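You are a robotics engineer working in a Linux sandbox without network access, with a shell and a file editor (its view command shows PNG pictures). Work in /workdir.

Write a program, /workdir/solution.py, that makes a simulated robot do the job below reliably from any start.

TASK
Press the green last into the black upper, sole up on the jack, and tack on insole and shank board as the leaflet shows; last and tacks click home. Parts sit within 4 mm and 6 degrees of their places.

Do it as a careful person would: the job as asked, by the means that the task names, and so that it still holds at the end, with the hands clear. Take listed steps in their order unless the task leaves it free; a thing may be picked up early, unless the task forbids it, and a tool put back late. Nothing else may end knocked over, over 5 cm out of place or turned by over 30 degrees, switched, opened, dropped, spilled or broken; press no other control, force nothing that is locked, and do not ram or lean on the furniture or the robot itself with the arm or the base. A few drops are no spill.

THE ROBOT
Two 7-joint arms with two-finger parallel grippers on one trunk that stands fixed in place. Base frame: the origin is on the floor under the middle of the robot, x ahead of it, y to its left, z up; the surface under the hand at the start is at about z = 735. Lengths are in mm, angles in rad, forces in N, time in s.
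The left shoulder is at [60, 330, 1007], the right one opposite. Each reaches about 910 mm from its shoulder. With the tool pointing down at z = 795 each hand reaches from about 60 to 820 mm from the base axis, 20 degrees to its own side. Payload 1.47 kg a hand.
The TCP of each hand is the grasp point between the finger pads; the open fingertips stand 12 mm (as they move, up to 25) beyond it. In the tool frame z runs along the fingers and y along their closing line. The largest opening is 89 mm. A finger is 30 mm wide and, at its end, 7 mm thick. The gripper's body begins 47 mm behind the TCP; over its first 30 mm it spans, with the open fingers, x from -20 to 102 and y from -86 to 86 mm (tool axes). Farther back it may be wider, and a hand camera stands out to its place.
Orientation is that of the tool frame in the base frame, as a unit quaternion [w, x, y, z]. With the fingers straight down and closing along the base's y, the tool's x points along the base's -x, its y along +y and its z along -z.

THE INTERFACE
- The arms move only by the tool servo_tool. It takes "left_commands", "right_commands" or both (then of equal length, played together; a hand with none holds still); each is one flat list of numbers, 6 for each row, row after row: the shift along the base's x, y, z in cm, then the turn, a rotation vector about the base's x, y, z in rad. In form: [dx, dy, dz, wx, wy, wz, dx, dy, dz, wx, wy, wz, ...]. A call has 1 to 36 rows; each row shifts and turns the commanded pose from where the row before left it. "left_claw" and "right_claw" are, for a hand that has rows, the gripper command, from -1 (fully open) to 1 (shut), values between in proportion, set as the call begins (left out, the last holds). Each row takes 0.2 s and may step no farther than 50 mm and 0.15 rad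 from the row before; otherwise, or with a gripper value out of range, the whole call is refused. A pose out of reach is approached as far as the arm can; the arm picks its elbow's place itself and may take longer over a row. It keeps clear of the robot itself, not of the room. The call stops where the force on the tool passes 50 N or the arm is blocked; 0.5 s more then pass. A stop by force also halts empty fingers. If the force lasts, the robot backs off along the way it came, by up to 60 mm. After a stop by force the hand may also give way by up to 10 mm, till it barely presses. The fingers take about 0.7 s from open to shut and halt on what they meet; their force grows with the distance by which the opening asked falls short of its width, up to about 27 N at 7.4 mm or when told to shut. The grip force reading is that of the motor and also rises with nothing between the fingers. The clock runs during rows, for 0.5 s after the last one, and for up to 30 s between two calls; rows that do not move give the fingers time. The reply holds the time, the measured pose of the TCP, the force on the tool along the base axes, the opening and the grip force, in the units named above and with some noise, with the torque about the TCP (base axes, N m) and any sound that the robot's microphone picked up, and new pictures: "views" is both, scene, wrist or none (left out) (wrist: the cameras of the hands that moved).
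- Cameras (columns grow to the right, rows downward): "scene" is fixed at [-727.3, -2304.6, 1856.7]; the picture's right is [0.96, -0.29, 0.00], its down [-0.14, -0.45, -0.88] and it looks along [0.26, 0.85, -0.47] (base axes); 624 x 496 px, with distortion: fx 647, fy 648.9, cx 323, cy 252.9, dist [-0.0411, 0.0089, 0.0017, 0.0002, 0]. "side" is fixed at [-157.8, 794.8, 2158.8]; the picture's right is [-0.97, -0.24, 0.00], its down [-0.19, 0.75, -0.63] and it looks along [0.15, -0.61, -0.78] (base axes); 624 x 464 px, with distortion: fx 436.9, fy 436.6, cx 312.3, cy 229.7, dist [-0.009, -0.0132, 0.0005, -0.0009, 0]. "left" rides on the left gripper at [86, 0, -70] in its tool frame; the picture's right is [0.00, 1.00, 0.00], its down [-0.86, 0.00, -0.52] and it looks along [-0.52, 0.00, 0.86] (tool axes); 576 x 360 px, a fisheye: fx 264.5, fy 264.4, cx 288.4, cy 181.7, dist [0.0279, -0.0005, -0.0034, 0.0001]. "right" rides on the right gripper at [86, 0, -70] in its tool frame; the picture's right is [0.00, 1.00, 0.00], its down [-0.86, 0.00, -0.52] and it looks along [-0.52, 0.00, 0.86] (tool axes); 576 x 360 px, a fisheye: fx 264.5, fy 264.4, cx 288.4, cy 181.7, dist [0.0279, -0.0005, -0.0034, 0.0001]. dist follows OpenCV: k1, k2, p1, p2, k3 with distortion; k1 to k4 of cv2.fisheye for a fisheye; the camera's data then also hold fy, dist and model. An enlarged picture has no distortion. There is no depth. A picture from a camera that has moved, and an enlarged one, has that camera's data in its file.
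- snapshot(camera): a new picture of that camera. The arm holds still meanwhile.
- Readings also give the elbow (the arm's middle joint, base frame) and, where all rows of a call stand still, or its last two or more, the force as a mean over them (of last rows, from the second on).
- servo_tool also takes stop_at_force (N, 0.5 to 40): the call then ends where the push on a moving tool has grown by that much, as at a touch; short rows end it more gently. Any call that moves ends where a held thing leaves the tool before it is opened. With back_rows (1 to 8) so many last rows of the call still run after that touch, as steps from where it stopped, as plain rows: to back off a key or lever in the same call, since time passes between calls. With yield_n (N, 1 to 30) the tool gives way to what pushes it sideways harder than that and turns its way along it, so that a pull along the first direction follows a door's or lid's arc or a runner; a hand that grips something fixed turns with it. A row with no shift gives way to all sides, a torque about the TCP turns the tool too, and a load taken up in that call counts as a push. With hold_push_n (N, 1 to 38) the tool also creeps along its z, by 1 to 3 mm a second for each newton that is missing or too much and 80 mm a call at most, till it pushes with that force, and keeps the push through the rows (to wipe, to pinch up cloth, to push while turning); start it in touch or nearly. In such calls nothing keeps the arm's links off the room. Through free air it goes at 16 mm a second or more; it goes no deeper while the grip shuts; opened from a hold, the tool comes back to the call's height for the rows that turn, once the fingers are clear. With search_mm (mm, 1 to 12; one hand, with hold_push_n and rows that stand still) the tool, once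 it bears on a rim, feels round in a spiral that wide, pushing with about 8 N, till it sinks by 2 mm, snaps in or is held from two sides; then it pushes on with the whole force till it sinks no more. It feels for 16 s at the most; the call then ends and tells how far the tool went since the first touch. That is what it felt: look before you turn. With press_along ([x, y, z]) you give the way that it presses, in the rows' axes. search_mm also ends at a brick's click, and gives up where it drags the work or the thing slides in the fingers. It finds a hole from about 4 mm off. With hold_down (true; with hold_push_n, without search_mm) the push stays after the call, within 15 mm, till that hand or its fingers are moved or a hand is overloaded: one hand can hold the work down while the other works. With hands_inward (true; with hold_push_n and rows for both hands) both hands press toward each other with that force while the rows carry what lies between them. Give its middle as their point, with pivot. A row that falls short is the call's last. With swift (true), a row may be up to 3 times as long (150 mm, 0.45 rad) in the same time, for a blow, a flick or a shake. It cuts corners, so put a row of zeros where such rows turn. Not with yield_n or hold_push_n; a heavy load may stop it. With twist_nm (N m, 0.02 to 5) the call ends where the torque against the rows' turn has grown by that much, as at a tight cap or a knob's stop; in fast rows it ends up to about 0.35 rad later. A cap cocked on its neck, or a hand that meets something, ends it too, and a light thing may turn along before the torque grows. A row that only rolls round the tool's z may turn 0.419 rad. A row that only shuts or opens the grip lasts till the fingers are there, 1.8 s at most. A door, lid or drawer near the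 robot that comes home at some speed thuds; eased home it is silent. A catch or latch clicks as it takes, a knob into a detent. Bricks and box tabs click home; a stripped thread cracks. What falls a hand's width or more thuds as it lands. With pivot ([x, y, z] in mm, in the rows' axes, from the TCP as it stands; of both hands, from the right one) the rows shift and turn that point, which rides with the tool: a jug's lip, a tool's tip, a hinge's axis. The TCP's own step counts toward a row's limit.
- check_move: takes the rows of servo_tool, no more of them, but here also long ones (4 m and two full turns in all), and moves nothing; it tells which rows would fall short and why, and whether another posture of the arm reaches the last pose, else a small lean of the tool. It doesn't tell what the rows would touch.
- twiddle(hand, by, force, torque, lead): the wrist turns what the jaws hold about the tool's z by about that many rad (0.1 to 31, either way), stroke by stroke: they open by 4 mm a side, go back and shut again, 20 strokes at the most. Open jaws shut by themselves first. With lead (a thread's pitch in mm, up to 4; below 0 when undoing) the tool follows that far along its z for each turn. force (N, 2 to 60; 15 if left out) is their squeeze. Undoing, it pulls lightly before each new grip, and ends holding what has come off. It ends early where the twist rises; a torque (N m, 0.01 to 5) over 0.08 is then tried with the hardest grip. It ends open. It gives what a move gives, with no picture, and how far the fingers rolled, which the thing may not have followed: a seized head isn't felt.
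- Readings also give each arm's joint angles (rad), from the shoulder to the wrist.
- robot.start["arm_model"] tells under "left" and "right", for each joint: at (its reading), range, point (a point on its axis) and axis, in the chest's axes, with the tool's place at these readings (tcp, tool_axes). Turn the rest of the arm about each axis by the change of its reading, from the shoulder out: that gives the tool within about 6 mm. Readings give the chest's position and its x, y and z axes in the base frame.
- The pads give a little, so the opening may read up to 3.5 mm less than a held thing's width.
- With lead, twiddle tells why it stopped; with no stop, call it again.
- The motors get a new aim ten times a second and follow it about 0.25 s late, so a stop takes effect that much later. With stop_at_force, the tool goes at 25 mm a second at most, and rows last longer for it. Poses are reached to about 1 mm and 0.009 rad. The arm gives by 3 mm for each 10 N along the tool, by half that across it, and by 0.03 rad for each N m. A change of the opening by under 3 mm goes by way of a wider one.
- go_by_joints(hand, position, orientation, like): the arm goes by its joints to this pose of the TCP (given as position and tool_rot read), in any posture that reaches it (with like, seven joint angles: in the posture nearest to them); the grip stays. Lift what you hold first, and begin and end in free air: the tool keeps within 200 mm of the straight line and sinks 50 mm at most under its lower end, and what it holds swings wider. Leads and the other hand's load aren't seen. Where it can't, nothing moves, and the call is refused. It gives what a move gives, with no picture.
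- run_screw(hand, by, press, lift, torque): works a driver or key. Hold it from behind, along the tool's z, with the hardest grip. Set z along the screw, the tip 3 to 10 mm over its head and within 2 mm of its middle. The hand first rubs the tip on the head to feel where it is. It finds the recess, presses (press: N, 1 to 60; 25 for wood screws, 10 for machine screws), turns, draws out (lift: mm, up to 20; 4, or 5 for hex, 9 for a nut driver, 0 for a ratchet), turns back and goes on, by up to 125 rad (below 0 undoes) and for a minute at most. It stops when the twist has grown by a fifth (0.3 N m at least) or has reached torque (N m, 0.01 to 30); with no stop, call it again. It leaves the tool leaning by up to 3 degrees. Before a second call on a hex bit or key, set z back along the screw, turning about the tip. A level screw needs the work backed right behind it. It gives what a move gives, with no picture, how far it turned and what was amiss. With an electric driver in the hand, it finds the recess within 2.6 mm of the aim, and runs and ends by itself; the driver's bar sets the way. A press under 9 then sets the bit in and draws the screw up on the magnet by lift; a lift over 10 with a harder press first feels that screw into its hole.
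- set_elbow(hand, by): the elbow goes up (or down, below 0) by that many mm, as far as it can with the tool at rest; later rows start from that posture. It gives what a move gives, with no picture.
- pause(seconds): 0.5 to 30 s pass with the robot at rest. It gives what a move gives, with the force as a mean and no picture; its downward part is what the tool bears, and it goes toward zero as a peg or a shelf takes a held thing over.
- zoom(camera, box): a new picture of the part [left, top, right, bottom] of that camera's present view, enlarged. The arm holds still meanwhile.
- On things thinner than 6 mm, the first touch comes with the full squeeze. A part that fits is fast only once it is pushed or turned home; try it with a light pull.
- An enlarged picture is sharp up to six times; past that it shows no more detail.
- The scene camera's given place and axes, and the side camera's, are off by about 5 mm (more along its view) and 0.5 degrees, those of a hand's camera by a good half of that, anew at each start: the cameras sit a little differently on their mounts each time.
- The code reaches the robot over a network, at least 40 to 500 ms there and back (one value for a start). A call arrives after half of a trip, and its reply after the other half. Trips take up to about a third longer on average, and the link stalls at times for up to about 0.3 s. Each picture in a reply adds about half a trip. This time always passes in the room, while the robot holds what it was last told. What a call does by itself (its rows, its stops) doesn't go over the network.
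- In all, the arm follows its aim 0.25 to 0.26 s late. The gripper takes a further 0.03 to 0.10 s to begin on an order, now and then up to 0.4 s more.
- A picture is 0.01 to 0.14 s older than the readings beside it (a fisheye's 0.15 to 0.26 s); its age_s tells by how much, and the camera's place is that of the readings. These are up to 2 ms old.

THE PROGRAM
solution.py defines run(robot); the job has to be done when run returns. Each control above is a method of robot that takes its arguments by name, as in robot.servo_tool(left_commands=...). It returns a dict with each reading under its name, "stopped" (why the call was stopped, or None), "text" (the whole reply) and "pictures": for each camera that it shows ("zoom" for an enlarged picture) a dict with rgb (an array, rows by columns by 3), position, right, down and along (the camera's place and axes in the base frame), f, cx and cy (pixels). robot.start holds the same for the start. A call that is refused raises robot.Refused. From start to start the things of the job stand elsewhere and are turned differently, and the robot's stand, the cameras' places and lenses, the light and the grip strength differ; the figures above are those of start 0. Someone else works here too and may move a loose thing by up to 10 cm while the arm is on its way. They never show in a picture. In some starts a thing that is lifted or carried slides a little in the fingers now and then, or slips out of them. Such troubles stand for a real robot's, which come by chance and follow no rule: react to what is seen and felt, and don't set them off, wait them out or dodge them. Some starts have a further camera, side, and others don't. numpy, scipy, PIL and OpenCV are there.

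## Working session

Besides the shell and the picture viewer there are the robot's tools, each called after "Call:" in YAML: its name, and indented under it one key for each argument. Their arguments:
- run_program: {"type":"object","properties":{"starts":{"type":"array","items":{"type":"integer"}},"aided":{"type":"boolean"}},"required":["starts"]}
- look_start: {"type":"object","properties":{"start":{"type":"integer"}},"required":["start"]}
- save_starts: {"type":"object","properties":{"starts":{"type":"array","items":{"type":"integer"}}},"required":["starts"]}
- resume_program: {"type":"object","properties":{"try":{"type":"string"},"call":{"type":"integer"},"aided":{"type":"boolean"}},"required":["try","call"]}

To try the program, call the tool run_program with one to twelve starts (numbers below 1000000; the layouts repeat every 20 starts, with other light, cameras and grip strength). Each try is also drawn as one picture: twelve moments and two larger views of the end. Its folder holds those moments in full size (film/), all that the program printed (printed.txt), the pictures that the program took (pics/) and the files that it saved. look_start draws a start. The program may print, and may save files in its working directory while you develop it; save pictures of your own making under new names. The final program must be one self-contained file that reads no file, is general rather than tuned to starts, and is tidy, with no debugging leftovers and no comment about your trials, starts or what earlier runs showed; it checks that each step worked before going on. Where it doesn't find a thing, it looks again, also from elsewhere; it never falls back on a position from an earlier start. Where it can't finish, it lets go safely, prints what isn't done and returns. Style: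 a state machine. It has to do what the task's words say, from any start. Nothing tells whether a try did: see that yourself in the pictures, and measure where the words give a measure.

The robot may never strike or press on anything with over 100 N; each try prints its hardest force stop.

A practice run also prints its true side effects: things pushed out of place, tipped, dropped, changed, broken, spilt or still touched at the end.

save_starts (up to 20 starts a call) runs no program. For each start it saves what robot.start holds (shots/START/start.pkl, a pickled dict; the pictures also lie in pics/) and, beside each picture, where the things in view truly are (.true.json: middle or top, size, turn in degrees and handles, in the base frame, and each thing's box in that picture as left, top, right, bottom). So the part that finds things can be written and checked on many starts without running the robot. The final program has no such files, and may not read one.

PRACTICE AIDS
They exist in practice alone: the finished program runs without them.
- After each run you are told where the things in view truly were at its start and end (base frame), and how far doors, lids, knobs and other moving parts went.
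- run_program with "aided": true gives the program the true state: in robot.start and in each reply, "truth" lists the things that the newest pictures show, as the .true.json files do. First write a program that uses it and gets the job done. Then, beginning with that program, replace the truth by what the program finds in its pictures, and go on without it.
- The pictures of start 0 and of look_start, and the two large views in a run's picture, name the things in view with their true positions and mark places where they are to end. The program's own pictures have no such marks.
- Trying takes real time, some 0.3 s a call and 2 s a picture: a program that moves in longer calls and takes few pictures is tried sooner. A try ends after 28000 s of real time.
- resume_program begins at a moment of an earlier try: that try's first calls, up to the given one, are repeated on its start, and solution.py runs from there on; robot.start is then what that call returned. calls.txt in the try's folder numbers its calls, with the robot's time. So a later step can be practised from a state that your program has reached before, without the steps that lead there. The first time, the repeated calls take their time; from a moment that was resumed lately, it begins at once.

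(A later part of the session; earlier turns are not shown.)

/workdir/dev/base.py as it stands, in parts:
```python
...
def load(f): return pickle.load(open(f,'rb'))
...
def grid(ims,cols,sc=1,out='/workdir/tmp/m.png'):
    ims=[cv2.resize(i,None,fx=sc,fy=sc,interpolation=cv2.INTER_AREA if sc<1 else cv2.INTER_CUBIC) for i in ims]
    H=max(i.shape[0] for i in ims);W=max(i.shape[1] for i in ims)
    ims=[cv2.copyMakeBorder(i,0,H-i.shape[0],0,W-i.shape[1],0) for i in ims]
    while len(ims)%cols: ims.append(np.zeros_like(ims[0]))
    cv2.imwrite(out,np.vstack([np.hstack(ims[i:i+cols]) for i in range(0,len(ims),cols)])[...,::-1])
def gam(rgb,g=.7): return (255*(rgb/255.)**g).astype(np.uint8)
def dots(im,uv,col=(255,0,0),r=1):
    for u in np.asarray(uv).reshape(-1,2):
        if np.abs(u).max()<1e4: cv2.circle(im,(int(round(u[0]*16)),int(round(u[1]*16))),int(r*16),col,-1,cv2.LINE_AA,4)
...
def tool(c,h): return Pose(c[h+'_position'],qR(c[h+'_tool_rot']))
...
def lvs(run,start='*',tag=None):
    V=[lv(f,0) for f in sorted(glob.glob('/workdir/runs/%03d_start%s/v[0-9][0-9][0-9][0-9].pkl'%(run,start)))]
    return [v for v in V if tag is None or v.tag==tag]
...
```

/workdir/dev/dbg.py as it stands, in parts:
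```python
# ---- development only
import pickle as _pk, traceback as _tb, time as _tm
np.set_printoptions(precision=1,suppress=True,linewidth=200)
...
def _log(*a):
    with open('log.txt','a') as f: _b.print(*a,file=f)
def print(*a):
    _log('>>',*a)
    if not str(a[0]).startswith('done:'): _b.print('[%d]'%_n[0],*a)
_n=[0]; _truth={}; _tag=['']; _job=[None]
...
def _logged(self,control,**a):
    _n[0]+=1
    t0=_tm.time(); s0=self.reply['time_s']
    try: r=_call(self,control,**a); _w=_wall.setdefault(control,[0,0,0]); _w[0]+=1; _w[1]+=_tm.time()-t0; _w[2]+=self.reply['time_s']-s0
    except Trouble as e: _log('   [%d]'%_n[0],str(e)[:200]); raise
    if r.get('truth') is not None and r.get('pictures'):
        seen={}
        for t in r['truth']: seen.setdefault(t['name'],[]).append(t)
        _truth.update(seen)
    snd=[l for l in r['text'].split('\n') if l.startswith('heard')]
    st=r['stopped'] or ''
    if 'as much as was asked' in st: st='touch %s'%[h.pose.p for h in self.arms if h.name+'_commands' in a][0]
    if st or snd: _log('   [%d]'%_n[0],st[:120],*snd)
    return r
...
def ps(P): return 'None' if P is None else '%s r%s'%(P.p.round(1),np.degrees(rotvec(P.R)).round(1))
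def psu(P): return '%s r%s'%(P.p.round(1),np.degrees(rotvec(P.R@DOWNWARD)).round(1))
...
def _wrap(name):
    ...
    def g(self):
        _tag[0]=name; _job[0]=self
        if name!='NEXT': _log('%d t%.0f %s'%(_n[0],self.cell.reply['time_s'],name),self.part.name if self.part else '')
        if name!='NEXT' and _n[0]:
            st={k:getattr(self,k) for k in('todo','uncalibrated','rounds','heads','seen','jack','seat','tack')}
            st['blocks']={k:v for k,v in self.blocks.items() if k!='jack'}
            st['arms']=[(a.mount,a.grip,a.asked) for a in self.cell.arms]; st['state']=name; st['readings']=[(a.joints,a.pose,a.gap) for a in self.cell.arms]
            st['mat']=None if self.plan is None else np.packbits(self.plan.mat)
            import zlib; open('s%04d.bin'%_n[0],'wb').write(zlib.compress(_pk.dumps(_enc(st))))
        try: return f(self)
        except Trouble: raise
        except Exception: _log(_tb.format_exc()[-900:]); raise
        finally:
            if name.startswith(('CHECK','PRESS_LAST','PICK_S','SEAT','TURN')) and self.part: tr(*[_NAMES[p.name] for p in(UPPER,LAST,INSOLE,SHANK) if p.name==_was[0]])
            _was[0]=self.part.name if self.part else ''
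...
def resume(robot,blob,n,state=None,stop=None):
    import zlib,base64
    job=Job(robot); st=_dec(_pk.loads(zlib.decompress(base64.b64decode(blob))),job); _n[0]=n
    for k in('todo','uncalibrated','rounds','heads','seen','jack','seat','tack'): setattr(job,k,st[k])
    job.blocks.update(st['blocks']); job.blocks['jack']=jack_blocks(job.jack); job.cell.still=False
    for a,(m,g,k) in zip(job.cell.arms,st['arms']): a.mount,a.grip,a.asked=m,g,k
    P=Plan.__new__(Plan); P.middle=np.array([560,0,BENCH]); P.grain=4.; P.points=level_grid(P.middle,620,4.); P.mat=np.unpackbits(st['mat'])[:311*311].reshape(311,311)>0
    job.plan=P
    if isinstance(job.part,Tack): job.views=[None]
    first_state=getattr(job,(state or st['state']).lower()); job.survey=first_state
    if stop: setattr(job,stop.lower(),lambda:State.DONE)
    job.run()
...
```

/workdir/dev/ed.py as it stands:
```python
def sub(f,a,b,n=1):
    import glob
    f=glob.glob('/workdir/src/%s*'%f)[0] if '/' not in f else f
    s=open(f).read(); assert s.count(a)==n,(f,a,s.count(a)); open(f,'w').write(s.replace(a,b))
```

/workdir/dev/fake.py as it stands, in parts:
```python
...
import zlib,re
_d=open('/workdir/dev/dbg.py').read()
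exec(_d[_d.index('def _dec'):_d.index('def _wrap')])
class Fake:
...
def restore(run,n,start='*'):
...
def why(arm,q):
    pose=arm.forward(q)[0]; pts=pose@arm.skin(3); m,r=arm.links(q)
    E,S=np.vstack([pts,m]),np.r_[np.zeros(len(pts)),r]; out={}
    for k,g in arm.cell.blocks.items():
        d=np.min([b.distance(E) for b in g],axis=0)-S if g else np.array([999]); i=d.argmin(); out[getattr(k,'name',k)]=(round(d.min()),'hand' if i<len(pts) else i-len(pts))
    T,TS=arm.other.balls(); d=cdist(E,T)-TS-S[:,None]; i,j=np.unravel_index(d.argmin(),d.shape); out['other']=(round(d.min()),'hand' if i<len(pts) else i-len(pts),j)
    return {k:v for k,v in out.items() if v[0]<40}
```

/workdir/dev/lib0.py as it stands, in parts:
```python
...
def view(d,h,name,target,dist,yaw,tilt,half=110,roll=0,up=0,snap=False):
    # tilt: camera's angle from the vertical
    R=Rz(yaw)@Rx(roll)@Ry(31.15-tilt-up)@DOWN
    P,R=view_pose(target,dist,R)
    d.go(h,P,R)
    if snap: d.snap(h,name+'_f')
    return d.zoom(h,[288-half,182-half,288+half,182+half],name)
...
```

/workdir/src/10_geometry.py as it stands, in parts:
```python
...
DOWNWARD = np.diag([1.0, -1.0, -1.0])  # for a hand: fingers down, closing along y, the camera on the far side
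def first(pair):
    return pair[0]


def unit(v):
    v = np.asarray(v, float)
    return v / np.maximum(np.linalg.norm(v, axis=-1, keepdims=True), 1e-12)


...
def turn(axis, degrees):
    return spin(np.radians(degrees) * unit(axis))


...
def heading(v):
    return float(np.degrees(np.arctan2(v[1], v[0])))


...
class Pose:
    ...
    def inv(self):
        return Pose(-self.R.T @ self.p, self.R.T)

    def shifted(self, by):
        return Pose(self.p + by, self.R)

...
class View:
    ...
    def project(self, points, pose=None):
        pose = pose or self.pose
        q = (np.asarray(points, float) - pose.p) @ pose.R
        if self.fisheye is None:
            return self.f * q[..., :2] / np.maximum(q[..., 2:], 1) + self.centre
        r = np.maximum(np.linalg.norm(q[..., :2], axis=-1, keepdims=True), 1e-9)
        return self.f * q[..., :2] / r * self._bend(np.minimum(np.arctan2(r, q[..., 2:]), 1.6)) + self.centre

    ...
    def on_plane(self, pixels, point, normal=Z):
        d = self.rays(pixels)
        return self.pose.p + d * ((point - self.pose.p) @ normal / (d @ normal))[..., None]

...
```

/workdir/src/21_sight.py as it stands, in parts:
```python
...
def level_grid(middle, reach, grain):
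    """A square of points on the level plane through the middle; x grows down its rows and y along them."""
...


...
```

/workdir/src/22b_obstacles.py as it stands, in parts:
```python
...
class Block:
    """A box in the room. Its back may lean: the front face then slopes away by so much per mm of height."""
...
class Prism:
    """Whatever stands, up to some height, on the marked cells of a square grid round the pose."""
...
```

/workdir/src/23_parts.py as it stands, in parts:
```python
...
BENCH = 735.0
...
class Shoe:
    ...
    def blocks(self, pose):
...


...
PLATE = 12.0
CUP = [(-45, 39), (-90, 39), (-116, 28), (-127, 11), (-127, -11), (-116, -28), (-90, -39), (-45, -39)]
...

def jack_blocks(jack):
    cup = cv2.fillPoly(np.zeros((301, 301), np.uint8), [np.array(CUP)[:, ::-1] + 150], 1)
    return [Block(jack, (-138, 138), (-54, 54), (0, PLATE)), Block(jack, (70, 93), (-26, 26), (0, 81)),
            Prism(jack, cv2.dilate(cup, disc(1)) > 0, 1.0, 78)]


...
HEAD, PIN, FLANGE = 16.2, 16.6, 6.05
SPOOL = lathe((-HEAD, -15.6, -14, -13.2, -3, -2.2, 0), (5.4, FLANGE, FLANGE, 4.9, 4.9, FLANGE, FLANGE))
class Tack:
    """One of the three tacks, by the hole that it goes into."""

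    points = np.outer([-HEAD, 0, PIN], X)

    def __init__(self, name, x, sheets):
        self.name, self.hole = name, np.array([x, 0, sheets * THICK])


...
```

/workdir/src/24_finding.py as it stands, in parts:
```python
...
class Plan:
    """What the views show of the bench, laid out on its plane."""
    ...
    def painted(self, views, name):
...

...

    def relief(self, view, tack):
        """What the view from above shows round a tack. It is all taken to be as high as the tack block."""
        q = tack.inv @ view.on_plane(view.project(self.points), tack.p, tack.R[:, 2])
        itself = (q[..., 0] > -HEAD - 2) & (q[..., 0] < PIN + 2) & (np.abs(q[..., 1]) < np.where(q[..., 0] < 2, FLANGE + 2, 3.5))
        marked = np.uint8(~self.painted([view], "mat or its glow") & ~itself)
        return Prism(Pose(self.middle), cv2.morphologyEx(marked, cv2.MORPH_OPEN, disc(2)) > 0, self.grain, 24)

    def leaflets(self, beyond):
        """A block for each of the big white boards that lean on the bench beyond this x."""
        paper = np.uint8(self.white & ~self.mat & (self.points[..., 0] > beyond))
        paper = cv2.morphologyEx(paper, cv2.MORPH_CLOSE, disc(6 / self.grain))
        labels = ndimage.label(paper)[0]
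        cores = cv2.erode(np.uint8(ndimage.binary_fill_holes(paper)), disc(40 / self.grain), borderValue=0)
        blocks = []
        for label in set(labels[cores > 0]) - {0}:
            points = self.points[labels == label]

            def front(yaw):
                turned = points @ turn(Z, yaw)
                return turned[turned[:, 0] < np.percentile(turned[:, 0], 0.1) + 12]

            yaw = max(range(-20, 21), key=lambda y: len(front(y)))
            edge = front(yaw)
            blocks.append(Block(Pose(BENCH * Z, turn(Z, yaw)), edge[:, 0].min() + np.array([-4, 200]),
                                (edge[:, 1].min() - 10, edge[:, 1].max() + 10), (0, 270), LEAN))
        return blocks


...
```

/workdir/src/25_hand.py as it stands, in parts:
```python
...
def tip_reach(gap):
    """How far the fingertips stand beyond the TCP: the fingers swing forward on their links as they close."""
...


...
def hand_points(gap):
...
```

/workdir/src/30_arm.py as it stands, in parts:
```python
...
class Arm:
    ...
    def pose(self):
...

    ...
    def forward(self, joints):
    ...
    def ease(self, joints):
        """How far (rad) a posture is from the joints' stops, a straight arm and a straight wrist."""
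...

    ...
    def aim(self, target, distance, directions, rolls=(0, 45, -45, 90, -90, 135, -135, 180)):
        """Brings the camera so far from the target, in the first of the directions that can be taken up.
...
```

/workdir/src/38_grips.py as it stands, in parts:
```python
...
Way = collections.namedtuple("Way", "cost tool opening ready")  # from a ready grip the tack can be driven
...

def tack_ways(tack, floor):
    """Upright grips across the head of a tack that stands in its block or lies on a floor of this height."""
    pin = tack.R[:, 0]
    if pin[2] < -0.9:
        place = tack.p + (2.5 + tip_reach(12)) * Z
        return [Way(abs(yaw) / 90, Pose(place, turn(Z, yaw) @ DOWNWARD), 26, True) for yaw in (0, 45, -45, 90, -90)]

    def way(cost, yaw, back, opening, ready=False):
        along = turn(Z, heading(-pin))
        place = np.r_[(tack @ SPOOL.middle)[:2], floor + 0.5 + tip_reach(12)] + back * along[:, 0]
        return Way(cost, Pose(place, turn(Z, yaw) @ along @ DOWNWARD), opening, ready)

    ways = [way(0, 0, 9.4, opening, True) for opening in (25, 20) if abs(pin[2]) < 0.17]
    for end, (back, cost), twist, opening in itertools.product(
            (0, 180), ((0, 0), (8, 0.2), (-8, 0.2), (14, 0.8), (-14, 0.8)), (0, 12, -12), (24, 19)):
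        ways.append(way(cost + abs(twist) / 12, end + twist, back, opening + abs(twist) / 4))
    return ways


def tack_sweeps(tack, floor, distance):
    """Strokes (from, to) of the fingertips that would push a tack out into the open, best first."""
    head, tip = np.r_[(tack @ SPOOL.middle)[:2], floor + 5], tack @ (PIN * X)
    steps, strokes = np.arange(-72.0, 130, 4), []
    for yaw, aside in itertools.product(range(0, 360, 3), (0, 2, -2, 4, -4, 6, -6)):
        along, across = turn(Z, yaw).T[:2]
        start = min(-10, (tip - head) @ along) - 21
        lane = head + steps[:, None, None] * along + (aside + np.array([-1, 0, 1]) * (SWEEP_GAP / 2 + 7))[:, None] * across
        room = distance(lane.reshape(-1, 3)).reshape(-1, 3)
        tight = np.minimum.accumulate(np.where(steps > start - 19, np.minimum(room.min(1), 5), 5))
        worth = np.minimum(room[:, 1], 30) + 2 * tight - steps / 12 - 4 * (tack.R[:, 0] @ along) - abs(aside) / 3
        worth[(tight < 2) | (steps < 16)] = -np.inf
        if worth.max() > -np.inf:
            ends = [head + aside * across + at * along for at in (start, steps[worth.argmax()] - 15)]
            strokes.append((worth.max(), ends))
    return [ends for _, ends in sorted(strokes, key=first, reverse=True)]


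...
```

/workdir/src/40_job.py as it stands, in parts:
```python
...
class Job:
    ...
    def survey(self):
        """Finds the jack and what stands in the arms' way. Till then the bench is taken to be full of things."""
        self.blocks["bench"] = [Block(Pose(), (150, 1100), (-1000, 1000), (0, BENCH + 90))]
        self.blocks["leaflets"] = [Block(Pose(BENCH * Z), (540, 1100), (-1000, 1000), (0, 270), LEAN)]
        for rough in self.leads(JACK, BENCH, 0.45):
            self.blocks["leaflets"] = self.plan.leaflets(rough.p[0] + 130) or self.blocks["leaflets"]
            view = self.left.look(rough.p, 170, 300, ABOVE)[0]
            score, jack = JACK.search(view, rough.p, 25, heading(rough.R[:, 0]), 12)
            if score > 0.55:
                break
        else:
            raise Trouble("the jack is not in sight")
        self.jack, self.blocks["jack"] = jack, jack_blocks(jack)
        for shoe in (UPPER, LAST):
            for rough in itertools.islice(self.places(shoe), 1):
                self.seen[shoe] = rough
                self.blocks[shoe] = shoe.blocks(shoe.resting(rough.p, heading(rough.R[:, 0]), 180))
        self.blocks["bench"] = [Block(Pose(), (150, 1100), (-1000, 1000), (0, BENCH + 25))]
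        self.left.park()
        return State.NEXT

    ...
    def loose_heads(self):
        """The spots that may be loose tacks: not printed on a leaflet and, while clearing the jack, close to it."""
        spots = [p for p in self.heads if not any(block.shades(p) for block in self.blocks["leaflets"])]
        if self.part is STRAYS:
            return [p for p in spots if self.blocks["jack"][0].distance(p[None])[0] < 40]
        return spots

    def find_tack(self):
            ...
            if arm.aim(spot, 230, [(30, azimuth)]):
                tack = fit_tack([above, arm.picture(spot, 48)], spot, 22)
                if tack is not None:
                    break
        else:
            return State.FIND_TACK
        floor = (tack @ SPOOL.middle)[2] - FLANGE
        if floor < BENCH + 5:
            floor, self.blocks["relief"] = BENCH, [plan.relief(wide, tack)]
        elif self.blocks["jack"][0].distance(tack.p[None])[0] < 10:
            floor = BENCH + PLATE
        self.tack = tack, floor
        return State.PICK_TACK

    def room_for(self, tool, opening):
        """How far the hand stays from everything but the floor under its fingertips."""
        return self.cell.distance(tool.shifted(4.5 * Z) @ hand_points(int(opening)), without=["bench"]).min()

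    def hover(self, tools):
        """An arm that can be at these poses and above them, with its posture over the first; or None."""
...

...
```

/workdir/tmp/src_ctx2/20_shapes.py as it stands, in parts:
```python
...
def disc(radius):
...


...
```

```bash
cd /workdir && echo S1; sed -n 1,12p runs/023_start1/log.txt | cut -c1-260; sed -n 56,64p runs/023_start1/calls.txt; echo S3; grep -A14 "SEAT_SHOE last" runs/023_start3/log.txt | cut -c1-260; echo S2; grep -A22 "FIND_TACK waist" runs/023_start2/log.txt | cut -c1-200| head -40; echo S9; grep -A30 "PICK_SHOE last" runs/023_start9/log.txt | cut -c1-200 | head -42
```

```text
S1
0 t0 SURVEY clearing of the jack
26 t65 CALIBRATE clearing of the jack
   [48] fit_mount n[21, 13] [ 1.3 -1.5 -1.6] r[-0.1 -0.1 -0. ] miss 0.18
48 t112 CALIBRATE clearing of the jack
   [61] go_by_joints was refused: it found no way there; nothing moved
>> CALIBRATE: the left arm was stopped on its way (None)
63 t141 RECOVER clearing of the jack
63 t141 CALIBRATE clearing of the jack
   [97] go_by_joints was refused: it found no way there; nothing moved
>> CALIBRATE: the left arm was stopped on its way (None)
99 t210 RECOVER clearing of the jack
99 t210 CALIBRATE clearing of the jack
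56 125.8 s pause
57 126.1 s zoom
58 129.5 s go_by_joints
59 130.7 s pause
60 131.0 s zoom
61 139.8 s servo_tool
62 141.4 s servo_tool
63 144.3 s go_by_joints
64 146.1 s go_by_joints
S3
149 t319 SEAT_SHOE last
   [156] fit_shape 0.88 mid [558.    6.2 936.5] [556.2   5.8 979.5] r[ 0.9 -0.5 -0.3]
   [156] fit_shape 0.88 mid [558.    6.2 936.5] [556.2   5.8 979.5] r[ 0.9 -0.5 -0.3]
   [161] touch [537.   12.5 886.4]
   truth tack-holed last [558.0, 6.0, 936.0] 0.0 1
163 t346 PRESS_LAST last
   [166] touch [513.7  10.5 883.3]
   [167] touch [514.   10.7 883.3]
   [168]  heard: snap
   [169]  heard: pop
   truth tack-holed last [558.0, 6.0, 936.0] 0.0 1
>> PRESS_LAST: the right arm did not get where it should (None)
169 t356 RECOVER last
170 t357 PICK_SHOE last
   [202] fit_shape 0.09 mid [610.   55.4 787.5] [633.8  89.3 775.4] r[-32.5 -90.5 126.2]
S2
272 t474 FIND_TACK waist tack
   [281] fit_tack head [ 530.6 -147.1  741.1] az -96 el 1
281 t492 PICK_TACK waist tack
   [291] touch [ 532.2 -138.   760.2]
   [293] take right [ 532.5 -137.9  761.3] gap 12.4 asked 0.0
295 t513 DRIVE_TACK waist tack
   [303] fit_held_tack tip [409.  160.2 872.7] in tool [-33.7  -1.6  23.7] askew 14.4
   [303] triangulate [411.9 155.7 865.4]
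   [304] servo_tool was refused: row 1 steps farther than a row can; nothing moved
>> DRIVE_TACK: servo_tool was refused: row 1 steps farther than a row can; nothing moved
304 t527 RECOVER waist tack
306 t533 MOVE_TACK waist tack
   [307] go_by_joints was refused: it found no way there; nothing moved
   [313] touch [ 609.6 -187.4  760.3]
316 t560 FIND_TACK waist tack
   [324] fit_tack head [ 600.7 -186.5  740.5] az 178 el -0
324 t571 PICK_TACK waist tack
   [334] touch [ 609.6 -186.9  760.2]
   [336] take right [ 609.2 -186.6  760.5] gap 12.2 asked 0.0
338 t594 DRIVE_TACK waist tack
   [339] go_by_joints was refused: it found no way there; nothing moved
   [348] fit_held_tack tip [412.4 154.7 873.1] in tool [-33.    0.3  18.4] askew 2.6
   [348] triangulate [411.9 155.7 865.2]
   [352] fit_held_tack tip [411.3 155.6 871.6] in tool [-33.    0.3  18.6] askew 1.8
   [352] triangulate [411.7 155.8 865.3]
   [353] touch [411.  136.9 883. ] heard: snap
>> done: waist tack
356 t631 FIND_TACK heel tack
   [366] fit_tack head [ 375.6 -115.3  741.6] az -144 el 0
366 t650 PICK_TACK heel tack
366 t650 SWEEP_TACK heel tack
>> SWEEP_TACK: the fingers cannot get at the tack
366 t650 RECOVER heel tack
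366 t650 FIND_TACK heel tack
387 t683 FIND_TACK heel tack
387 t683 FIND_TACK heel tack
   [394] fit_tack head [ 375.4 -115.3  741.7] az -144 el 1
S9
120 t229 PICK_SHOE last
   [129] fit_shape 0.81 mid [437.8 411.7 777.6] [436.7 411.7 734.5] r[ 0.3 -0.5 -2.1]
   [132] fit_shape 0.95 mid [438.3 411.2 777.7] [437.1 411.2 734.5] r[ 0.2 -0.4 -1.9]
   [134] take left [404.6 413.1 796.3] gap 55.9 asked 0.0
   truth tack-holed last [439.0, 411.0, 777.0] -2.0 180
135 t260 TURN_SHOE last
   [136] stopped in row 9 (left hand): the held thing left the tool; the commanded pose is now the measured one
   truth tack-holed last [439.0, 411.0, 777.0] -2.0 180
>> TURN_SHOE: the left arm did not get where it should (stopped in row 9 (left hand): the held thing left the tool; the commanded pose is now the measured one)
136 t262 RECOVER last
137 t263 PICK_SHOE last
   [167] fit_shape 0.88 mid [405.8 391.2 776.7] [405.  391.2 733.6] r[ 0.2 -0.9 -5.2]
   [171] fit_shape 0.86 mid [406.9 390.5 776.8] [406.1 390.5 733.7] r[ 0.2 -0.9 -4.6]
   [173] take left [373.6 393.6 795.4] gap 55.6 asked 0.0
   truth tack-holed last [407.0, 391.0, 777.0] -5.0 180
174 t323 TURN_SHOE last
   [181] fit_shape 0.80 mid [420.7 361.1 956.4] [416.2 318.2 956.2] r[-89.1   5.8  -0.6]
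   [181] fit_shape 0.80 mid [420.7 360.9 956.6] [416.1 318.  956. ] r[-88.7   5.8  -0.7]
   [185] take right [398.3 322.6 961.9] gap 60.9 asked 0.0
   truth tack-holed last [422.0, 362.0, 956.0] -4.0 90
189 t358 SEAT_SHOE last
   [196] fit_shape 0.85 mid [466.6 154.4 936.1] [464.  154.7 979.2] r[-0.2 -1.5 -0.1]
   [196] fit_shape 0.85 mid [466.6 154.4 936.1] [464.  154.7 979.2] r[-0.2 -1.5 -0.1]
   [202] touch [440.9 159.6 879.6]
   truth tack-holed last [467.0, 153.0, 936.0] 0.0 1
204 t383 PRESS_LAST last
   [207] touch [421.9 155.  882.4] heard: snap
   [216] fit_holes n6 [461.  154.8 860. ] r[ 0.1 -0.3 -0.7] miss 0.26
>> done: last
   truth tack-holed last [460.0, 155.0, 817.0] -1.0 0
216 t401 PICK_SHEET insole
   [222] fit_holes n6 [443.9  27.7 752. ] r[-0.   0.1  0.6] miss 0.83
   [230] take right [390.4  27.8 769.6] gap 54.2 asked 47.8
   truth punched insole [444.0, 27.0, 750.0] 1.0 0
232 t430 LAY_SHEET insole
   [241] fit_holes n5 [462.4 148.3 879.2] r[-0.1 -0.9 -4.6] miss 0.49
   [249] fit_holes n5 [461.1 156.2 869.1] r[-0.1 -0.3 -0.8] miss 0.63
   [255] fit_holes n5 [461.1 155.2 869. ] r[-0.1 -0.3 -0.8] miss 0.57
   [256] touch [406.1 157.4 881.8]
260 t458 CHECK_SHEET insole
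   [268] fit_holes n6 [460.9 154.6 862.4] r[ 0.1 -0.3 -0.7] miss 0.21
```

```bash
cd /workdir && sed -n 161,172p runs/023_start3/calls.txt; ls runs/023_start3/film; cat > tmp/t.py <<'P'
exec(open('/workdir/dev/fake.py').read())
for n in (163,169,170):
    job=restore(23,n,3); a=job.right
    print(n,a.joints,psu(a.pose),a.gap,a.ease(a.joints)); print('   left',job.left.pose.p, why(a,a.joints))
print(a.low,a.high, ps(job.jack))
P
python tmp/t.py
```

```text
161 344.1 s servo_tool
162 346.1 s servo_tool
163 347.6 s servo_tool
164 348.8 s servo_tool
165 352.0 s servo_tool
166 353.5 s servo_tool
167 354.8 s servo_tool
168 356.2 s servo_tool
169 357.3 s servo_tool
170 360.0 s go_by_joints
171 362.2 s go_by_joints
172 363.9 s go_by_joints
00_0s.png
01_49s.png
02_86s.png
03_126s.png
04_161s.png
05_234s.png
06_297s.png
07_412s.png
08_510s.png
09_713s.png
10_839s.png
11_975s.png
163 [ 0.7   0.42 -0.1   1.52  0.04  1.22  0.59] [537.2  13.5 956.7] r[-0.2  0.3  0.5] 89.1 1.0650000000000002
   left [ 521.2  158.1 1063.2] {}
169 [ 0.71  0.35 -0.09  1.68  0.03  1.12  0.62] [514.7   7.9 934.8] r[-0.3  0.2  0. ] 0.0 0.969
   left [ 521.3  158.1 1063.2] {}
170 [ 0.71  0.35 -0.09  1.68  0.03  1.12  0.62] [514.8   8.4 935.8] r[-0.2  0.1  0. ] 12.0 0.969
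   left [ 521.2  158.1 1063.2] {}
[-3.05 -2.02 -3.05 -0.05 -3.05 -1.66 -3.05] [3.05 2.06 3.05 3.16 3.05 3.11 3.05] [552.5   8.6 735. ] r[0. 0. 0.]
```

```bash
cd /workdir && grep -c "refused" runs/023*/log.txt; grep -B1 refused runs/023_start{2,9,3,5,0}/log.txt | grep -v "^--" | cut -c1-110 | awk -F'log.txt' '{print $2}' | paste - - | awk '{print $3,$4,$5,$6,$7,$8,$9}' | sort | uniq -c | sort -rn | head -20; cat > tmp/t.py <<'P'
exec(open('/workdir/dev/fake.py').read())
def report(arm,a,b):
    P=np.array([arm.forward(q)[0].p for q in np.linspace(a,b,30)]); u=unit(P[-1]-P[0]); t=np.clip((P-P[0])@u,0,np.linalg.norm(P[-1]-P[0]))
    print('  from',a,'\n  to  ',b,P[0].round(),P[-1].round(),'dev %.0f sink %.0f'%(np.linalg.norm(P-P[0]-t[:,None]*u,axis=1).max(),min(P[0,2],P[-1,2])-P[:,2].min()))
_g=Fake.go_by_joints
def g(s,hand,position,orientation,like):
    arm=getattr(s.cell,hand); report(arm,arm.joints,np.array(like)); return _g(s,hand,position,orientation,like)
Fake.go_by_joints=g
job=restore(23,48,1); arm=job.left; target=np.array([533,-76,752.])+[-10,-35,0]
for tilt, azimuth, distance, roll in ((0, 0, 300, 0), (35, 90, 240, 0), (30, 135, 240, 70), (35, 180, 240, -60),(30, -90, 240, 0), (0, 0, 200, 0), (25, 0, 240, 0)):
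    print(tilt,azimuth); arm.aim(target, distance, [(tilt, azimuth * arm.side), (tilt - 12, azimuth * arm.side)], rolls=arm.side * np.array([roll, roll / 2, 30, -30]))
P
python tmp/t.py
```

```text
runs/023_start0/log.txt:0
runs/023_start1/log.txt:11
runs/023_start2/log.txt:4
runs/023_start3/log.txt:1
runs/023_start5/log.txt:0
runs/023_start9/log.txt:1
      4 go_by_joints was refused: it found no way
      1 triangulate [411.9 155.7 865.4] : [304] servo_tool
      1 servo_tool was refused: row 1 steps farther
0 0
  from [-0.07 -0.6  -0.06  2.31 -0.04  1.43 -0.12] 
  to   [ 0.7   0.3   0.24  1.85 -0.73  0.79  1.39] [ 360.  380. 1060.] [ 485. -111.  949.] dev 110 sink 0
35 90
  from [ 0.7   0.3   0.24  1.85 -0.73  0.79  1.39] 
  to   [ 0.64  0.29  0.16  2.05 -0.68  0.49  1.96] [ 485. -111.  949.] [490. -75. 885.] dev 2 sink 0
30 135
  from [ 0.64  0.29  0.16  2.05 -0.68  0.49  1.96] 
  to   [ 0.8   0.41  0.19  1.86 -0.82  0.9   2.86] [490. -75. 885.] [460. -97. 878.] dev 4 sink 1
35 180
  from [ 0.8   0.41  0.19  1.86 -0.82  0.9   2.86] 
  to   [ 0.43  0.25  0.45  2.31 -2.44  0.49  1.94] [460. -97. 878.] [429. -78. 853.] dev 34 sink 0
30 -90
  from [ 0.43  0.25  0.45  2.31 -2.44  0.49  1.94] 
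  to   [ 1.06  0.93  0.08  1.05 -0.78  1.44  1.19] [429. -78. 853.] [ 485. -179.  870.] dev 105 sink 0
0 0
  from [ 1.06  0.93  0.08  1.05 -0.78  1.44  1.19] 
  to   [ 0.74  0.46  0.17  1.9  -0.92  0.63  1.6 ] [ 485. -179.  870.] [ 485. -111.  849.] dev 26 sink 0
25 0
  from [ 0.74  0.46  0.17  1.9  -0.92  0.63  1.6 ] 
  to   [ 0.65  0.65  0.16  1.36 -0.2   1.06  0.86] [ 485. -111.  849.] [ 546. -111.  892.] dev 13 sink 0
```

```bash
cd /workdir && grep -m2 -A1 "fit_tack" runs/023_start{5,0}/log.txt | cut -c1-120; grep -A2 "FIND_TACK toe" runs/023_start9/log.txt | head -4; cat > tmp/t.py <<'P'
exec(open('/workdir/dev/fake.py').read())
ims=[]
for s,n in((5,77),(0,78),(2,366),(9,419)):
    job=restore(23,n,s); tack,floor=job.tack
    ways=[(round(job.room_for(w.tool,w.opening),1),w.cost,w.ready) for w in tack_ways(tack,floor)]
    print(s,tack@SPOOL.middle,tack.R[:,0],floor,sorted(ways,reverse=True)[:3])
    w=tack_ways(tack,floor)[0]; pts=w.tool.shifted(4.5*Z)@hand_points(int(w.opening))
    print('  ',{getattr(k,'name',k):round(min(b.distance(pts).min() for b in g),1) for k,g in job.blocks.items()})
    st=tack_sweeps(tack, floor, lambda points: job.cell.distance(points, without=["bench"])); print('  sweeps',len(st))
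    V=[v for v in lvs(23,s) if v.n<=n][-3:]; v=V[0]; im=gam(v.rgb)
    R=job.blocks['relief'][0]; P=level_grid(R.inv.inv.p,130,.6); e=(R.field<0.7)&(R.field>-0.7); dots(im,v.project(P[e]),r=.6)
    ims+=[im,gam(V[1].rgb)]
grid(ims,4,.62)
P
python tmp/t.py
```

```text
runs/023_start5/log.txt:   [77] fit_tack head [551.5  84.4 743.2] az 50 el 17
runs/023_start5/log.txt-77 t171 PICK_TACK clearing of the jack
--
runs/023_start5/log.txt:   [105] fit_tack head [551.5  84.1 742.6] az 50 el 17
runs/023_start5/log.txt-105 t222 PICK_TACK clearing of the jack
--
runs/023_start0/log.txt:   [78] fit_tack head [503.9  79.3 741.9] az -127 el 1
runs/023_start0/log.txt-78 t158 PICK_TACK clearing of the jack
--
runs/023_start0/log.txt:   [107] fit_tack head [504.1  79.1 741.1] az -127 el 1
runs/023_start0/log.txt-107 t212 PICK_TACK clearing of the jack
410 t674 FIND_TACK toe tack
   [419] fit_tack head [ 345.4 -128.3  740.4] az -118 el -1
419 t690 PICK_TACK toe tack
--
5 [551.52  84.37 743.23] [0.62 0.73 0.29] 735.0 [(np.float64(3.8), 1.8, False), (np.float64(3.8), 1.8, False), (np.float64(3.5), 0.8, False)]
   {'mast': np.float64(554.4), 'bench': np.float64(-20.0), 'leaflets': np.float64(108.0), 'upper': np.float64(86.1), 'last': np.float64(222.5), 'jack': np.float64(-5.0)}
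  sweeps 105Traceback (most recent call last):
  File "/workdir/tmp/t.py", line 11, in <module>
    R=job.blocks['relief'][0]; P=level_grid(R.inv.inv.p,130,.6); e=(R.field<0.7)&(R.field>-0.7); dots(im,v.project(P[e]),r=.6)
      ~~~~~~~~~~^^^^^^^^^^
KeyError: 'relief'
```

View /workdir/tmp/m.png

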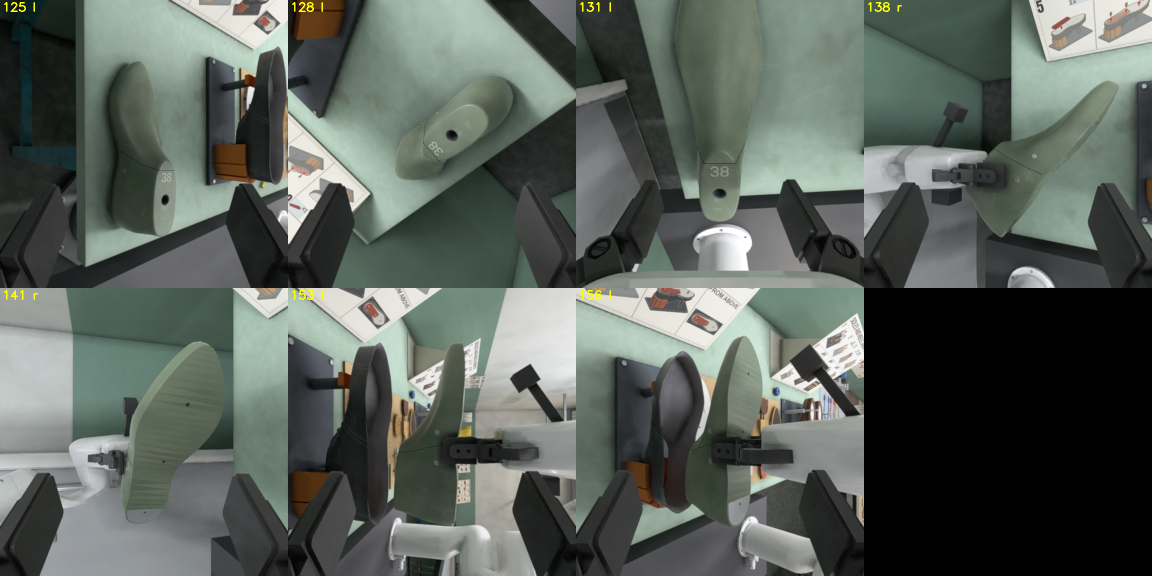

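```bash
cd /workdir && python - <<'P'
exec(open('dev/ed.py').read())
sub('dev/dbg.py',"if name!='NEXT' and _n[0]:","if name!='NEXT' and _n[0] and not _os.path.exists('s%04d.bin'%_n[0]):")
sub('dev/dbg.py',"import pickle as _pk,","import os as _os, pickle as _pk,")
sub('dev/dbg.py',"except Trouble as e: _log('   [%d]'%_n[0],str(e)[:200]); raise","except Trouble as e: _log('   [%d]'%_n[0],str(e)[:200],*([np.round(getattr(self,a['hand']).joints,2).tolist(),np.round(a['like'],2).tolist()] if 'like' in a else [])); raise")
P
cat > tmp/t.py <<'P'
exec(open('/workdir/dev/fake.py').read())
ims=[]
for s,n in((5,77),(0,78),(2,366),(9,419)):
    job=restore(23,n,s); tack,floor=job.tack
    V=[v for v in lvs(23,s) if v.n<=n][-3:]; v=V[0]; im=gam(v.rgb)
    job.blocks['relief']=[Plan([v],np.r_[(tack@SPOOL.middle)[:2],BENCH],130,.6).relief(v,tack)]
    ways=[(round(float(job.room_for(w.tool,w.opening)),1),w.cost,w.ready) for w in tack_ways(tack,floor)]
    print(s,tack@SPOOL.middle,tack.R[:,0],floor,sorted(ways,reverse=True)[:3])
    st=tack_sweeps(tack, floor, lambda points: job.cell.distance(points, without=["bench"])); print('  sweeps',len(st))
    R=job.blocks['relief'][0]; P=level_grid(R.inv.inv.p,130,.6); e=(R.field<0.7)&(R.field>-0.7); dots(im,v.project(P[e]),r=.6)
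    ims+=[im,gam(V[1].rgb)]
grid(ims,4,.62)
P
python tmp/t.py
```

```text
5 [551.52  84.37 743.23] [0.62 0.73 0.29] 735.0 [(-6.6, 1.0, False), (-6.6, 1.0, False), (-6.9, 0.0, False)]
  sweeps 19
0 [503.92  79.29 741.85] [-0.6  -0.8   0.02] 735.0 [(-4.3, 1.8, False), (-4.3, 1.8, False), (-4.8, 0.8, False)]
  sweeps 31
2 [ 375.58 -115.26  741.58] [-0.81 -0.59  0.  ] 735.0 [(-10.9, 1.2, False), (-10.9, 1.2, False), (-11.0, 1.2, False)]
  sweeps 9
9 [ 345.45 -128.33  740.37] [-0.48 -0.88 -0.02] 735.0 [(-1.8, 1.8, False), (-1.8, 1.8, False), (-2.3, 1.8, False)]
  sweeps 74
```

View /workdir/tmp/m.png

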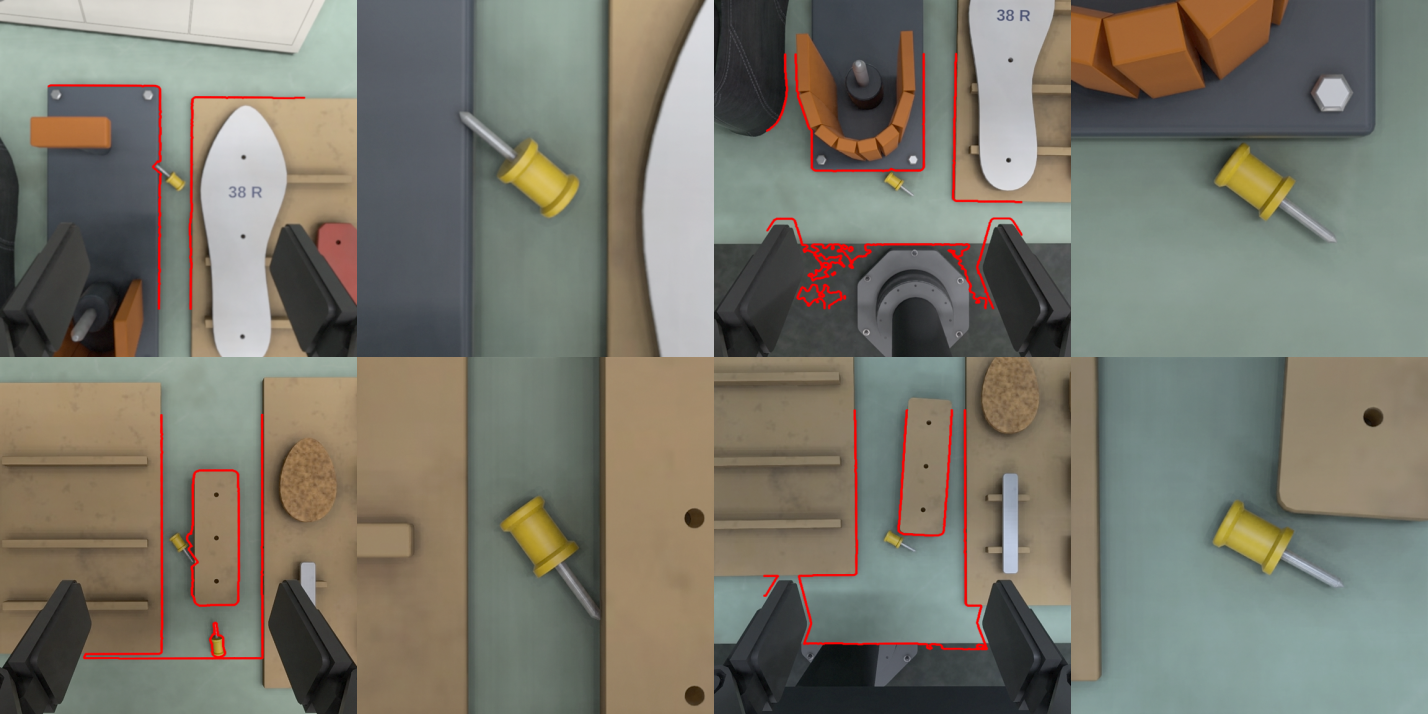

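```bash
cd /workdir && python - <<'P'
import json,glob
seen={}
for f in glob.glob('shots/9/pics/*.true.json'):
    d=json.load(open(f)); d=d if isinstance(d,list) else d.get('things',d)
    for t in d: seen[t['name']]=t
for k,t in seen.items(): print(k,t.get('centre'),t.get('size'),t.get('yaw'))
P
sed -n 1,25p tab.py
```

```text
moulded upper [419.0, 286.0, 773.0] [267.0, 99.0, 76.0] 5.0
punched insole [444.0, 27.0, 750.0] [248.0, 81.0, 3.0] 1.0
shank board [390.0, -63.0, 750.0] [135.0, 47.0, 3.0] 1.0
tack-holed last [439.0, 411.0, 777.0] [252.0, 85.0, 85.0] -2.0
insole tack [612.0, -143.0, 741.0] [12.0, 12.0, 33.0] -141.0
tack block [412.0, -158.0, 746.0] [40.0, 124.0, 22.0] -94.0
cork filler [485.0, -238.0, 751.0] [80.0, 54.0, 3.0] 0.0
steel shank strip [360.0, -238.0, 750.0] [94.0, 14.0, 3.0] 0.0
insole rest [445.0, -7.0, 742.0] [165.0, 270.0, 14.0] -89.0
tan lift [474.0, -325.0, 752.0] [60.0, 59.0, 6.0] 0.0
ribbed heel tip [398.0, -325.0, 753.0] [55.0, 58.0, 8.0] -90.0
dark lift [552.0, -325.0, 752.0] [57.0, 55.0, 6.0] 0.0
soling parts board [435.0, -340.0, 742.0] [280.0, 310.0, 14.0] -90.0
chestnut lift [320.0, -325.0, 752.0] [58.0, 57.0, 6.0] 0.0
import json,glob,pickle
for s in range(20):
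    th={}
    for f in sorted(glob.glob(f'shots/{s}/pics/*.true.json')):
        for t in json.load(open(f))['things']:
            th[(t['name'],tuple(t['centre']))]=t
    d=pickle.load(open(f'shots/{s}/start.pkl','rb'))
    print('== start',s,d['left_position'],d['right_position'],d['left_tool_rot'],d['right_tool_rot'],list(d['pictures']))
    for (n,c),t in sorted(th.items()):
        if n in('moulded upper','tack-holed last','insole tack','punched insole','shank board','tack block','insole rest') or n not in ('steel shank strip','chestnut lift','ribbed heel tip','cork filler','soling parts board','tan lift','left-foot leather outsole'):
            print('   ',n,c,t['size'],t['yaw'],t['tilt'],t['foot_top_z'],{k:v for k,v in t.items() if k not in('name','centre','size','yaw','tilt','foot_top_z','box')})
```

```bash
cd /workdir && cp -r src bak/src_023 && python - <<'P'
exec(open('dev/ed.py').read())
s=open('src/38_grips.py').read()
a=s.index('def tack_ways'); b=s.index('def tack_sweeps')
s=s[:a]+'''def lying_grip(tack, floor, twist, lean, along):
    """The tool's pose and the width between its pads for a grip on a lying tack; None if the pads would miss the head.

    The pads are twisted from the tack's length and lean onto one corner. The head's middle is so far along them.
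    """
    R, reach = turn(Z, heading(-tack.R[:, 0]) + twist) @ turn(Y, lean) @ DOWNWARD, tip_reach(2 * FLANGE)
    middle = np.r_[(tack @ SPOOL.middle)[:2], floor + FLANGE]
    depth = reach + (15 * abs(R[2, 0]) + along * R[2, 0] + 0.5 - FLANGE) / -R[2, 2]
    if depth > reach - 2.8:
        return None
    tool = Pose(middle - R @ [along, 0, depth], R)
    x, y, z = (tool.inv @ tack @ Tack.points).T
    y = y[(np.abs(x) < 17) & (z < reach + 3)]
    return tool @ Pose((y.max() + y.min()) / 2 * Y), np.ptp(y)


def tack_ways(tack, floor):
    """The grips on a tack that stands in its block or lies on a floor of this height. Ready ones come first."""
    if tack.R[2, 0] < -0.9:
        place = tack.p + (2.5 + tip_reach(2 * FLANGE)) * Z
        return [Way(abs(yaw) / 90, Pose(place, turn(Z, yaw) @ DOWNWARD), 26, True) for yaw in (0, 45, -45, 90, -90)]
    ways = [Way(0, lying_grip(tack, floor, 0, 0, -9.4)[0], opening, True) for opening in (25, 20) if abs(tack.R[2, 0]) < 0.17]
    for twist, lean, along in itertools.product(range(0, 360, 10), (0, -17, 17, -33), (0, 6, -6, 9.5, -9.5, 13, -13)):
        grip = lying_grip(tack, floor, twist, lean, along)
        cost = np.interp(abs((twist + 90) % 180 - 90), (0, 30, 60, 90), (0, 2, 3, 2)) + abs(lean) / 30 + abs(along) / 30
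        ways += [Way(cost + (12 - spare) / 12, grip[0], grip[1] + spare, False) for spare in (12, 6) if grip]
    return ways


'''+s[b:]
open('src/38_grips.py','w').write(s)
sub('23','points = np.outer([-HEAD, 0, PIN], X)','points = np.vstack([SPOOL.corners[::5, ::2].reshape(-1, 3), np.outer(np.linspace(0, PIN, 6), X)])')
s=open('src/24_finding.py').read()
a=s.index('    def relief'); b=s.index('    def leaflets')
s=s[:a]+'''    def relief(self, view, tack):
        """What the view from above shows round a tack. Boards have a low rim; all else is as high as the tack block."""
        q = tack.inv @ view.on_plane(view.project(self.points), tack.p, tack.R[:, 2])
        itself = (q[..., 0] > -HEAD - 2) & (q[..., 0] < PIN + 2) & (np.abs(q[..., 1]) < np.where(q[..., 0] < 2, FLANGE + 2, 3.5))
        marked = cv2.morphologyEx(np.uint8(~self.painted([view], "mat or its glow") & ~itself), cv2.MORPH_OPEN, disc(2))
        islands = ndimage.binary_fill_holes(marked == 0) & (marked > 0)
        high = islands | (cv2.erode(marked, disc(7 / self.grain)) > 0)
        return [Prism(Pose(self.middle), marked > 0, self.grain, 6), Prism(Pose(self.middle), high, self.grain, 22)]

'''+s[b:]
open('src/24_finding.py','w').write(s)
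sub('23','''def jack_blocks(jack):
    cup = cv2.fillPoly(np.zeros((301, 301), np.uint8), [np.array(CUP)[:, ::-1] + 150], 1)
    return [Block(jack, (-138, 138), (-54, 54), (0, PLATE)), Block(jack, (70, 93), (-26, 26), (0, 81)),
            Prism(jack, cv2.dilate(cup, disc(1)) > 0, 1.0, 78)]''','''def jack_blocks(jack):
    cup = cv2.fillPoly(np.zeros((301, 301), np.uint8), [np.array(CUP)[:, ::-1] + 150], 1)
    return {"plate": [Block(jack, (-138, 138), (-54, 54), (0, PLATE))],
            "jack": [Block(jack, (70, 93), (-26, 26), (0, 81)), Prism(jack, cv2.dilate(cup, disc(1)) > 0, 1.0, 78)]}''')
sub('40','''        self.jack, self.blocks["jack"] = jack, jack_blocks(jack)
''','''        self.jack = jack
        self.blocks.update(jack_blocks(jack))
''')
sub('40','self.blocks["jack"][0].distance','self.blocks["plate"][0].distance',2)
sub('40','BENCH, [plan.relief(wide, tack)]','BENCH, plan.relief(wide, tack)')
sub('40','''    def room_for(self, tool, opening):
        """How far the hand stays from everything but the floor under its fingertips."""
        return self.cell.distance(tool.shifted(4.5 * Z) @ hand_points(int(opening)), without=["bench"]).min()
''','''    def room_for(self, tool, opening, floor=BENCH):
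        """How far the hand stays from everything but the floor under its fingertips."""
        points = tool @ hand_points(int(opening))
        return self.cell.distance(points[points[:, 2] < floor + 150], ["bench"] + ["plate"] * (floor > BENCH + 9)).min()
''')
sub('dev/dbg.py',"job.blocks['jack']=jack_blocks(job.jack)","job.blocks.update(jack_blocks(job.jack))")
sub('dev/dbg.py',"if k!='jack'}","if k not in('jack','plate')}")
sub('dev/fake.py',"job.blocks['jack']=jack_blocks(job.jack)","job.blocks.update(jack_blocks(job.jack))")
P
cat > tmp/t.py <<'P'
exec(open('/workdir/dev/fake.py').read())
import time
def best(job,tack,floor):
    t=time.time(); W=tack_ways(tack,floor)
    ways=[(float(job.room_for(w.tool,w.opening,floor)),w) for w in W]
    ways=sorted([(min(r,4)-w.cost+10*w.ready,r,w) for r,w in ways if r>1.5],key=first,reverse=True)
    for sc,r,w in ways:
        if job.hover([w.tool]): return 'n%d/%d room %.1f cost %.1f open %.0f twist %.0f lean %.0f ready %s  %.1fs'%(len(ways),len(W),r,w.cost,w.opening,(heading(w.tool.R[:,0])-heading(-tack.R[:,0])+180)%360-180,np.degrees(np.arcsin(-w.tool.R[2,0])),w.ready,time.time()-t)
    return 'NONE %d'%len(ways)
if __name__=='__main__':
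  for s,n in((5,77),(0,78),(2,366),(9,419)):
    job=restore(23,n,s); tack,floor=job.tack
    V=[v for v in lvs(23,s) if v.n<=n][-3:]; v=V[0]
    job.blocks['relief']=Plan([v],np.r_[(tack@SPOOL.middle)[:2],BENCH],130,.6).relief(v,tack)
    print(s,best(job,tack,floor))
P
python tmp/t.py; cp tmp/t.py dev/ways.py
```

```text
5 n4/1080 room 1.9 cost 3.1 open 32 twist 40 lean -17 ready False  7.8s
0 n24/1082 room 4.1 cost 3.0 open 41 twist 130 lean -0 ready False  6.3s
2 NONE 0
9 n282/1082 room 5.0 cost 2.0 open 45 twist 90 lean -0 ready False  7.1s
```

```bash
cd /workdir && cat > tmp/t.py <<'P'
exec(open('/workdir/dev/fake.py').read())
job=restore(23,366,2); tack,floor=job.tack
V=[v for v in lvs(23,2) if v.n<=366][-3:]; v=V[0]
job.blocks['relief']=Plan([v],np.r_[(tack@SPOOL.middle)[:2],BENCH],130,.6).relief(v,tack)
res=[]
for twist,lean,along in itertools.product(range(0,360,6),(0,-17,17,-25,25,-33),(0,6,-6,8,-8,9.5,-9.5,11,-11,13,-13)):
    g=lying_grip(tack,floor,twist,lean,along)
    if g:
        P=g[0]@hand_points(int(g[1]+8)); P=P[P[:,2]<765]
        res.append((min(b.distance(P).min() for b in job.blocks['relief']),twist,lean,along,g[1],[b.distance(P).min() for b in job.blocks['relief']],P))
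res.sort(key=first,reverse=True)
for r in res[:8]: print(np.round(r[:5],1),np.round(r[5],1))
v=V[1]; im=gam(v.rgb)
for R,c in zip(job.blocks['relief'],((255,0,0),(0,0,255))):
    P=level_grid(R.inv.inv.p,130,.6); e=(R.field<0.7)&(R.field>-0.7); dots(im,v.project(P[e]),c,r=1)
P=res[0][-1]; P=P[P[:,2]<742]; dots(im,v.project(P),(0,255,0),2)
grid([im],1)
P
python tmp/t.py
```

```text
[  1.5 234.   17.    8.   21.7] [2.3 1.5]
[  1.5  54.  -17.   -8.   21.7] [2.3 1.5]
[  0.2  54.  -25.   -8.   21.7] [4.5 0.2]
[  0.2 234.   25.    8.   21.7] [4.5 0.2]
[  0.1  54.  -25.   -9.5  19.8] [4.3 0.1]
[  0.1 234.   25.    9.5  19.8] [4.3 0.1]
[ -0.4 234.   17.    6.   24.3] [ 3.4 -0.4]
[ -0.4  54.  -17.   -6.   24.3] [ 3.4 -0.4]
```

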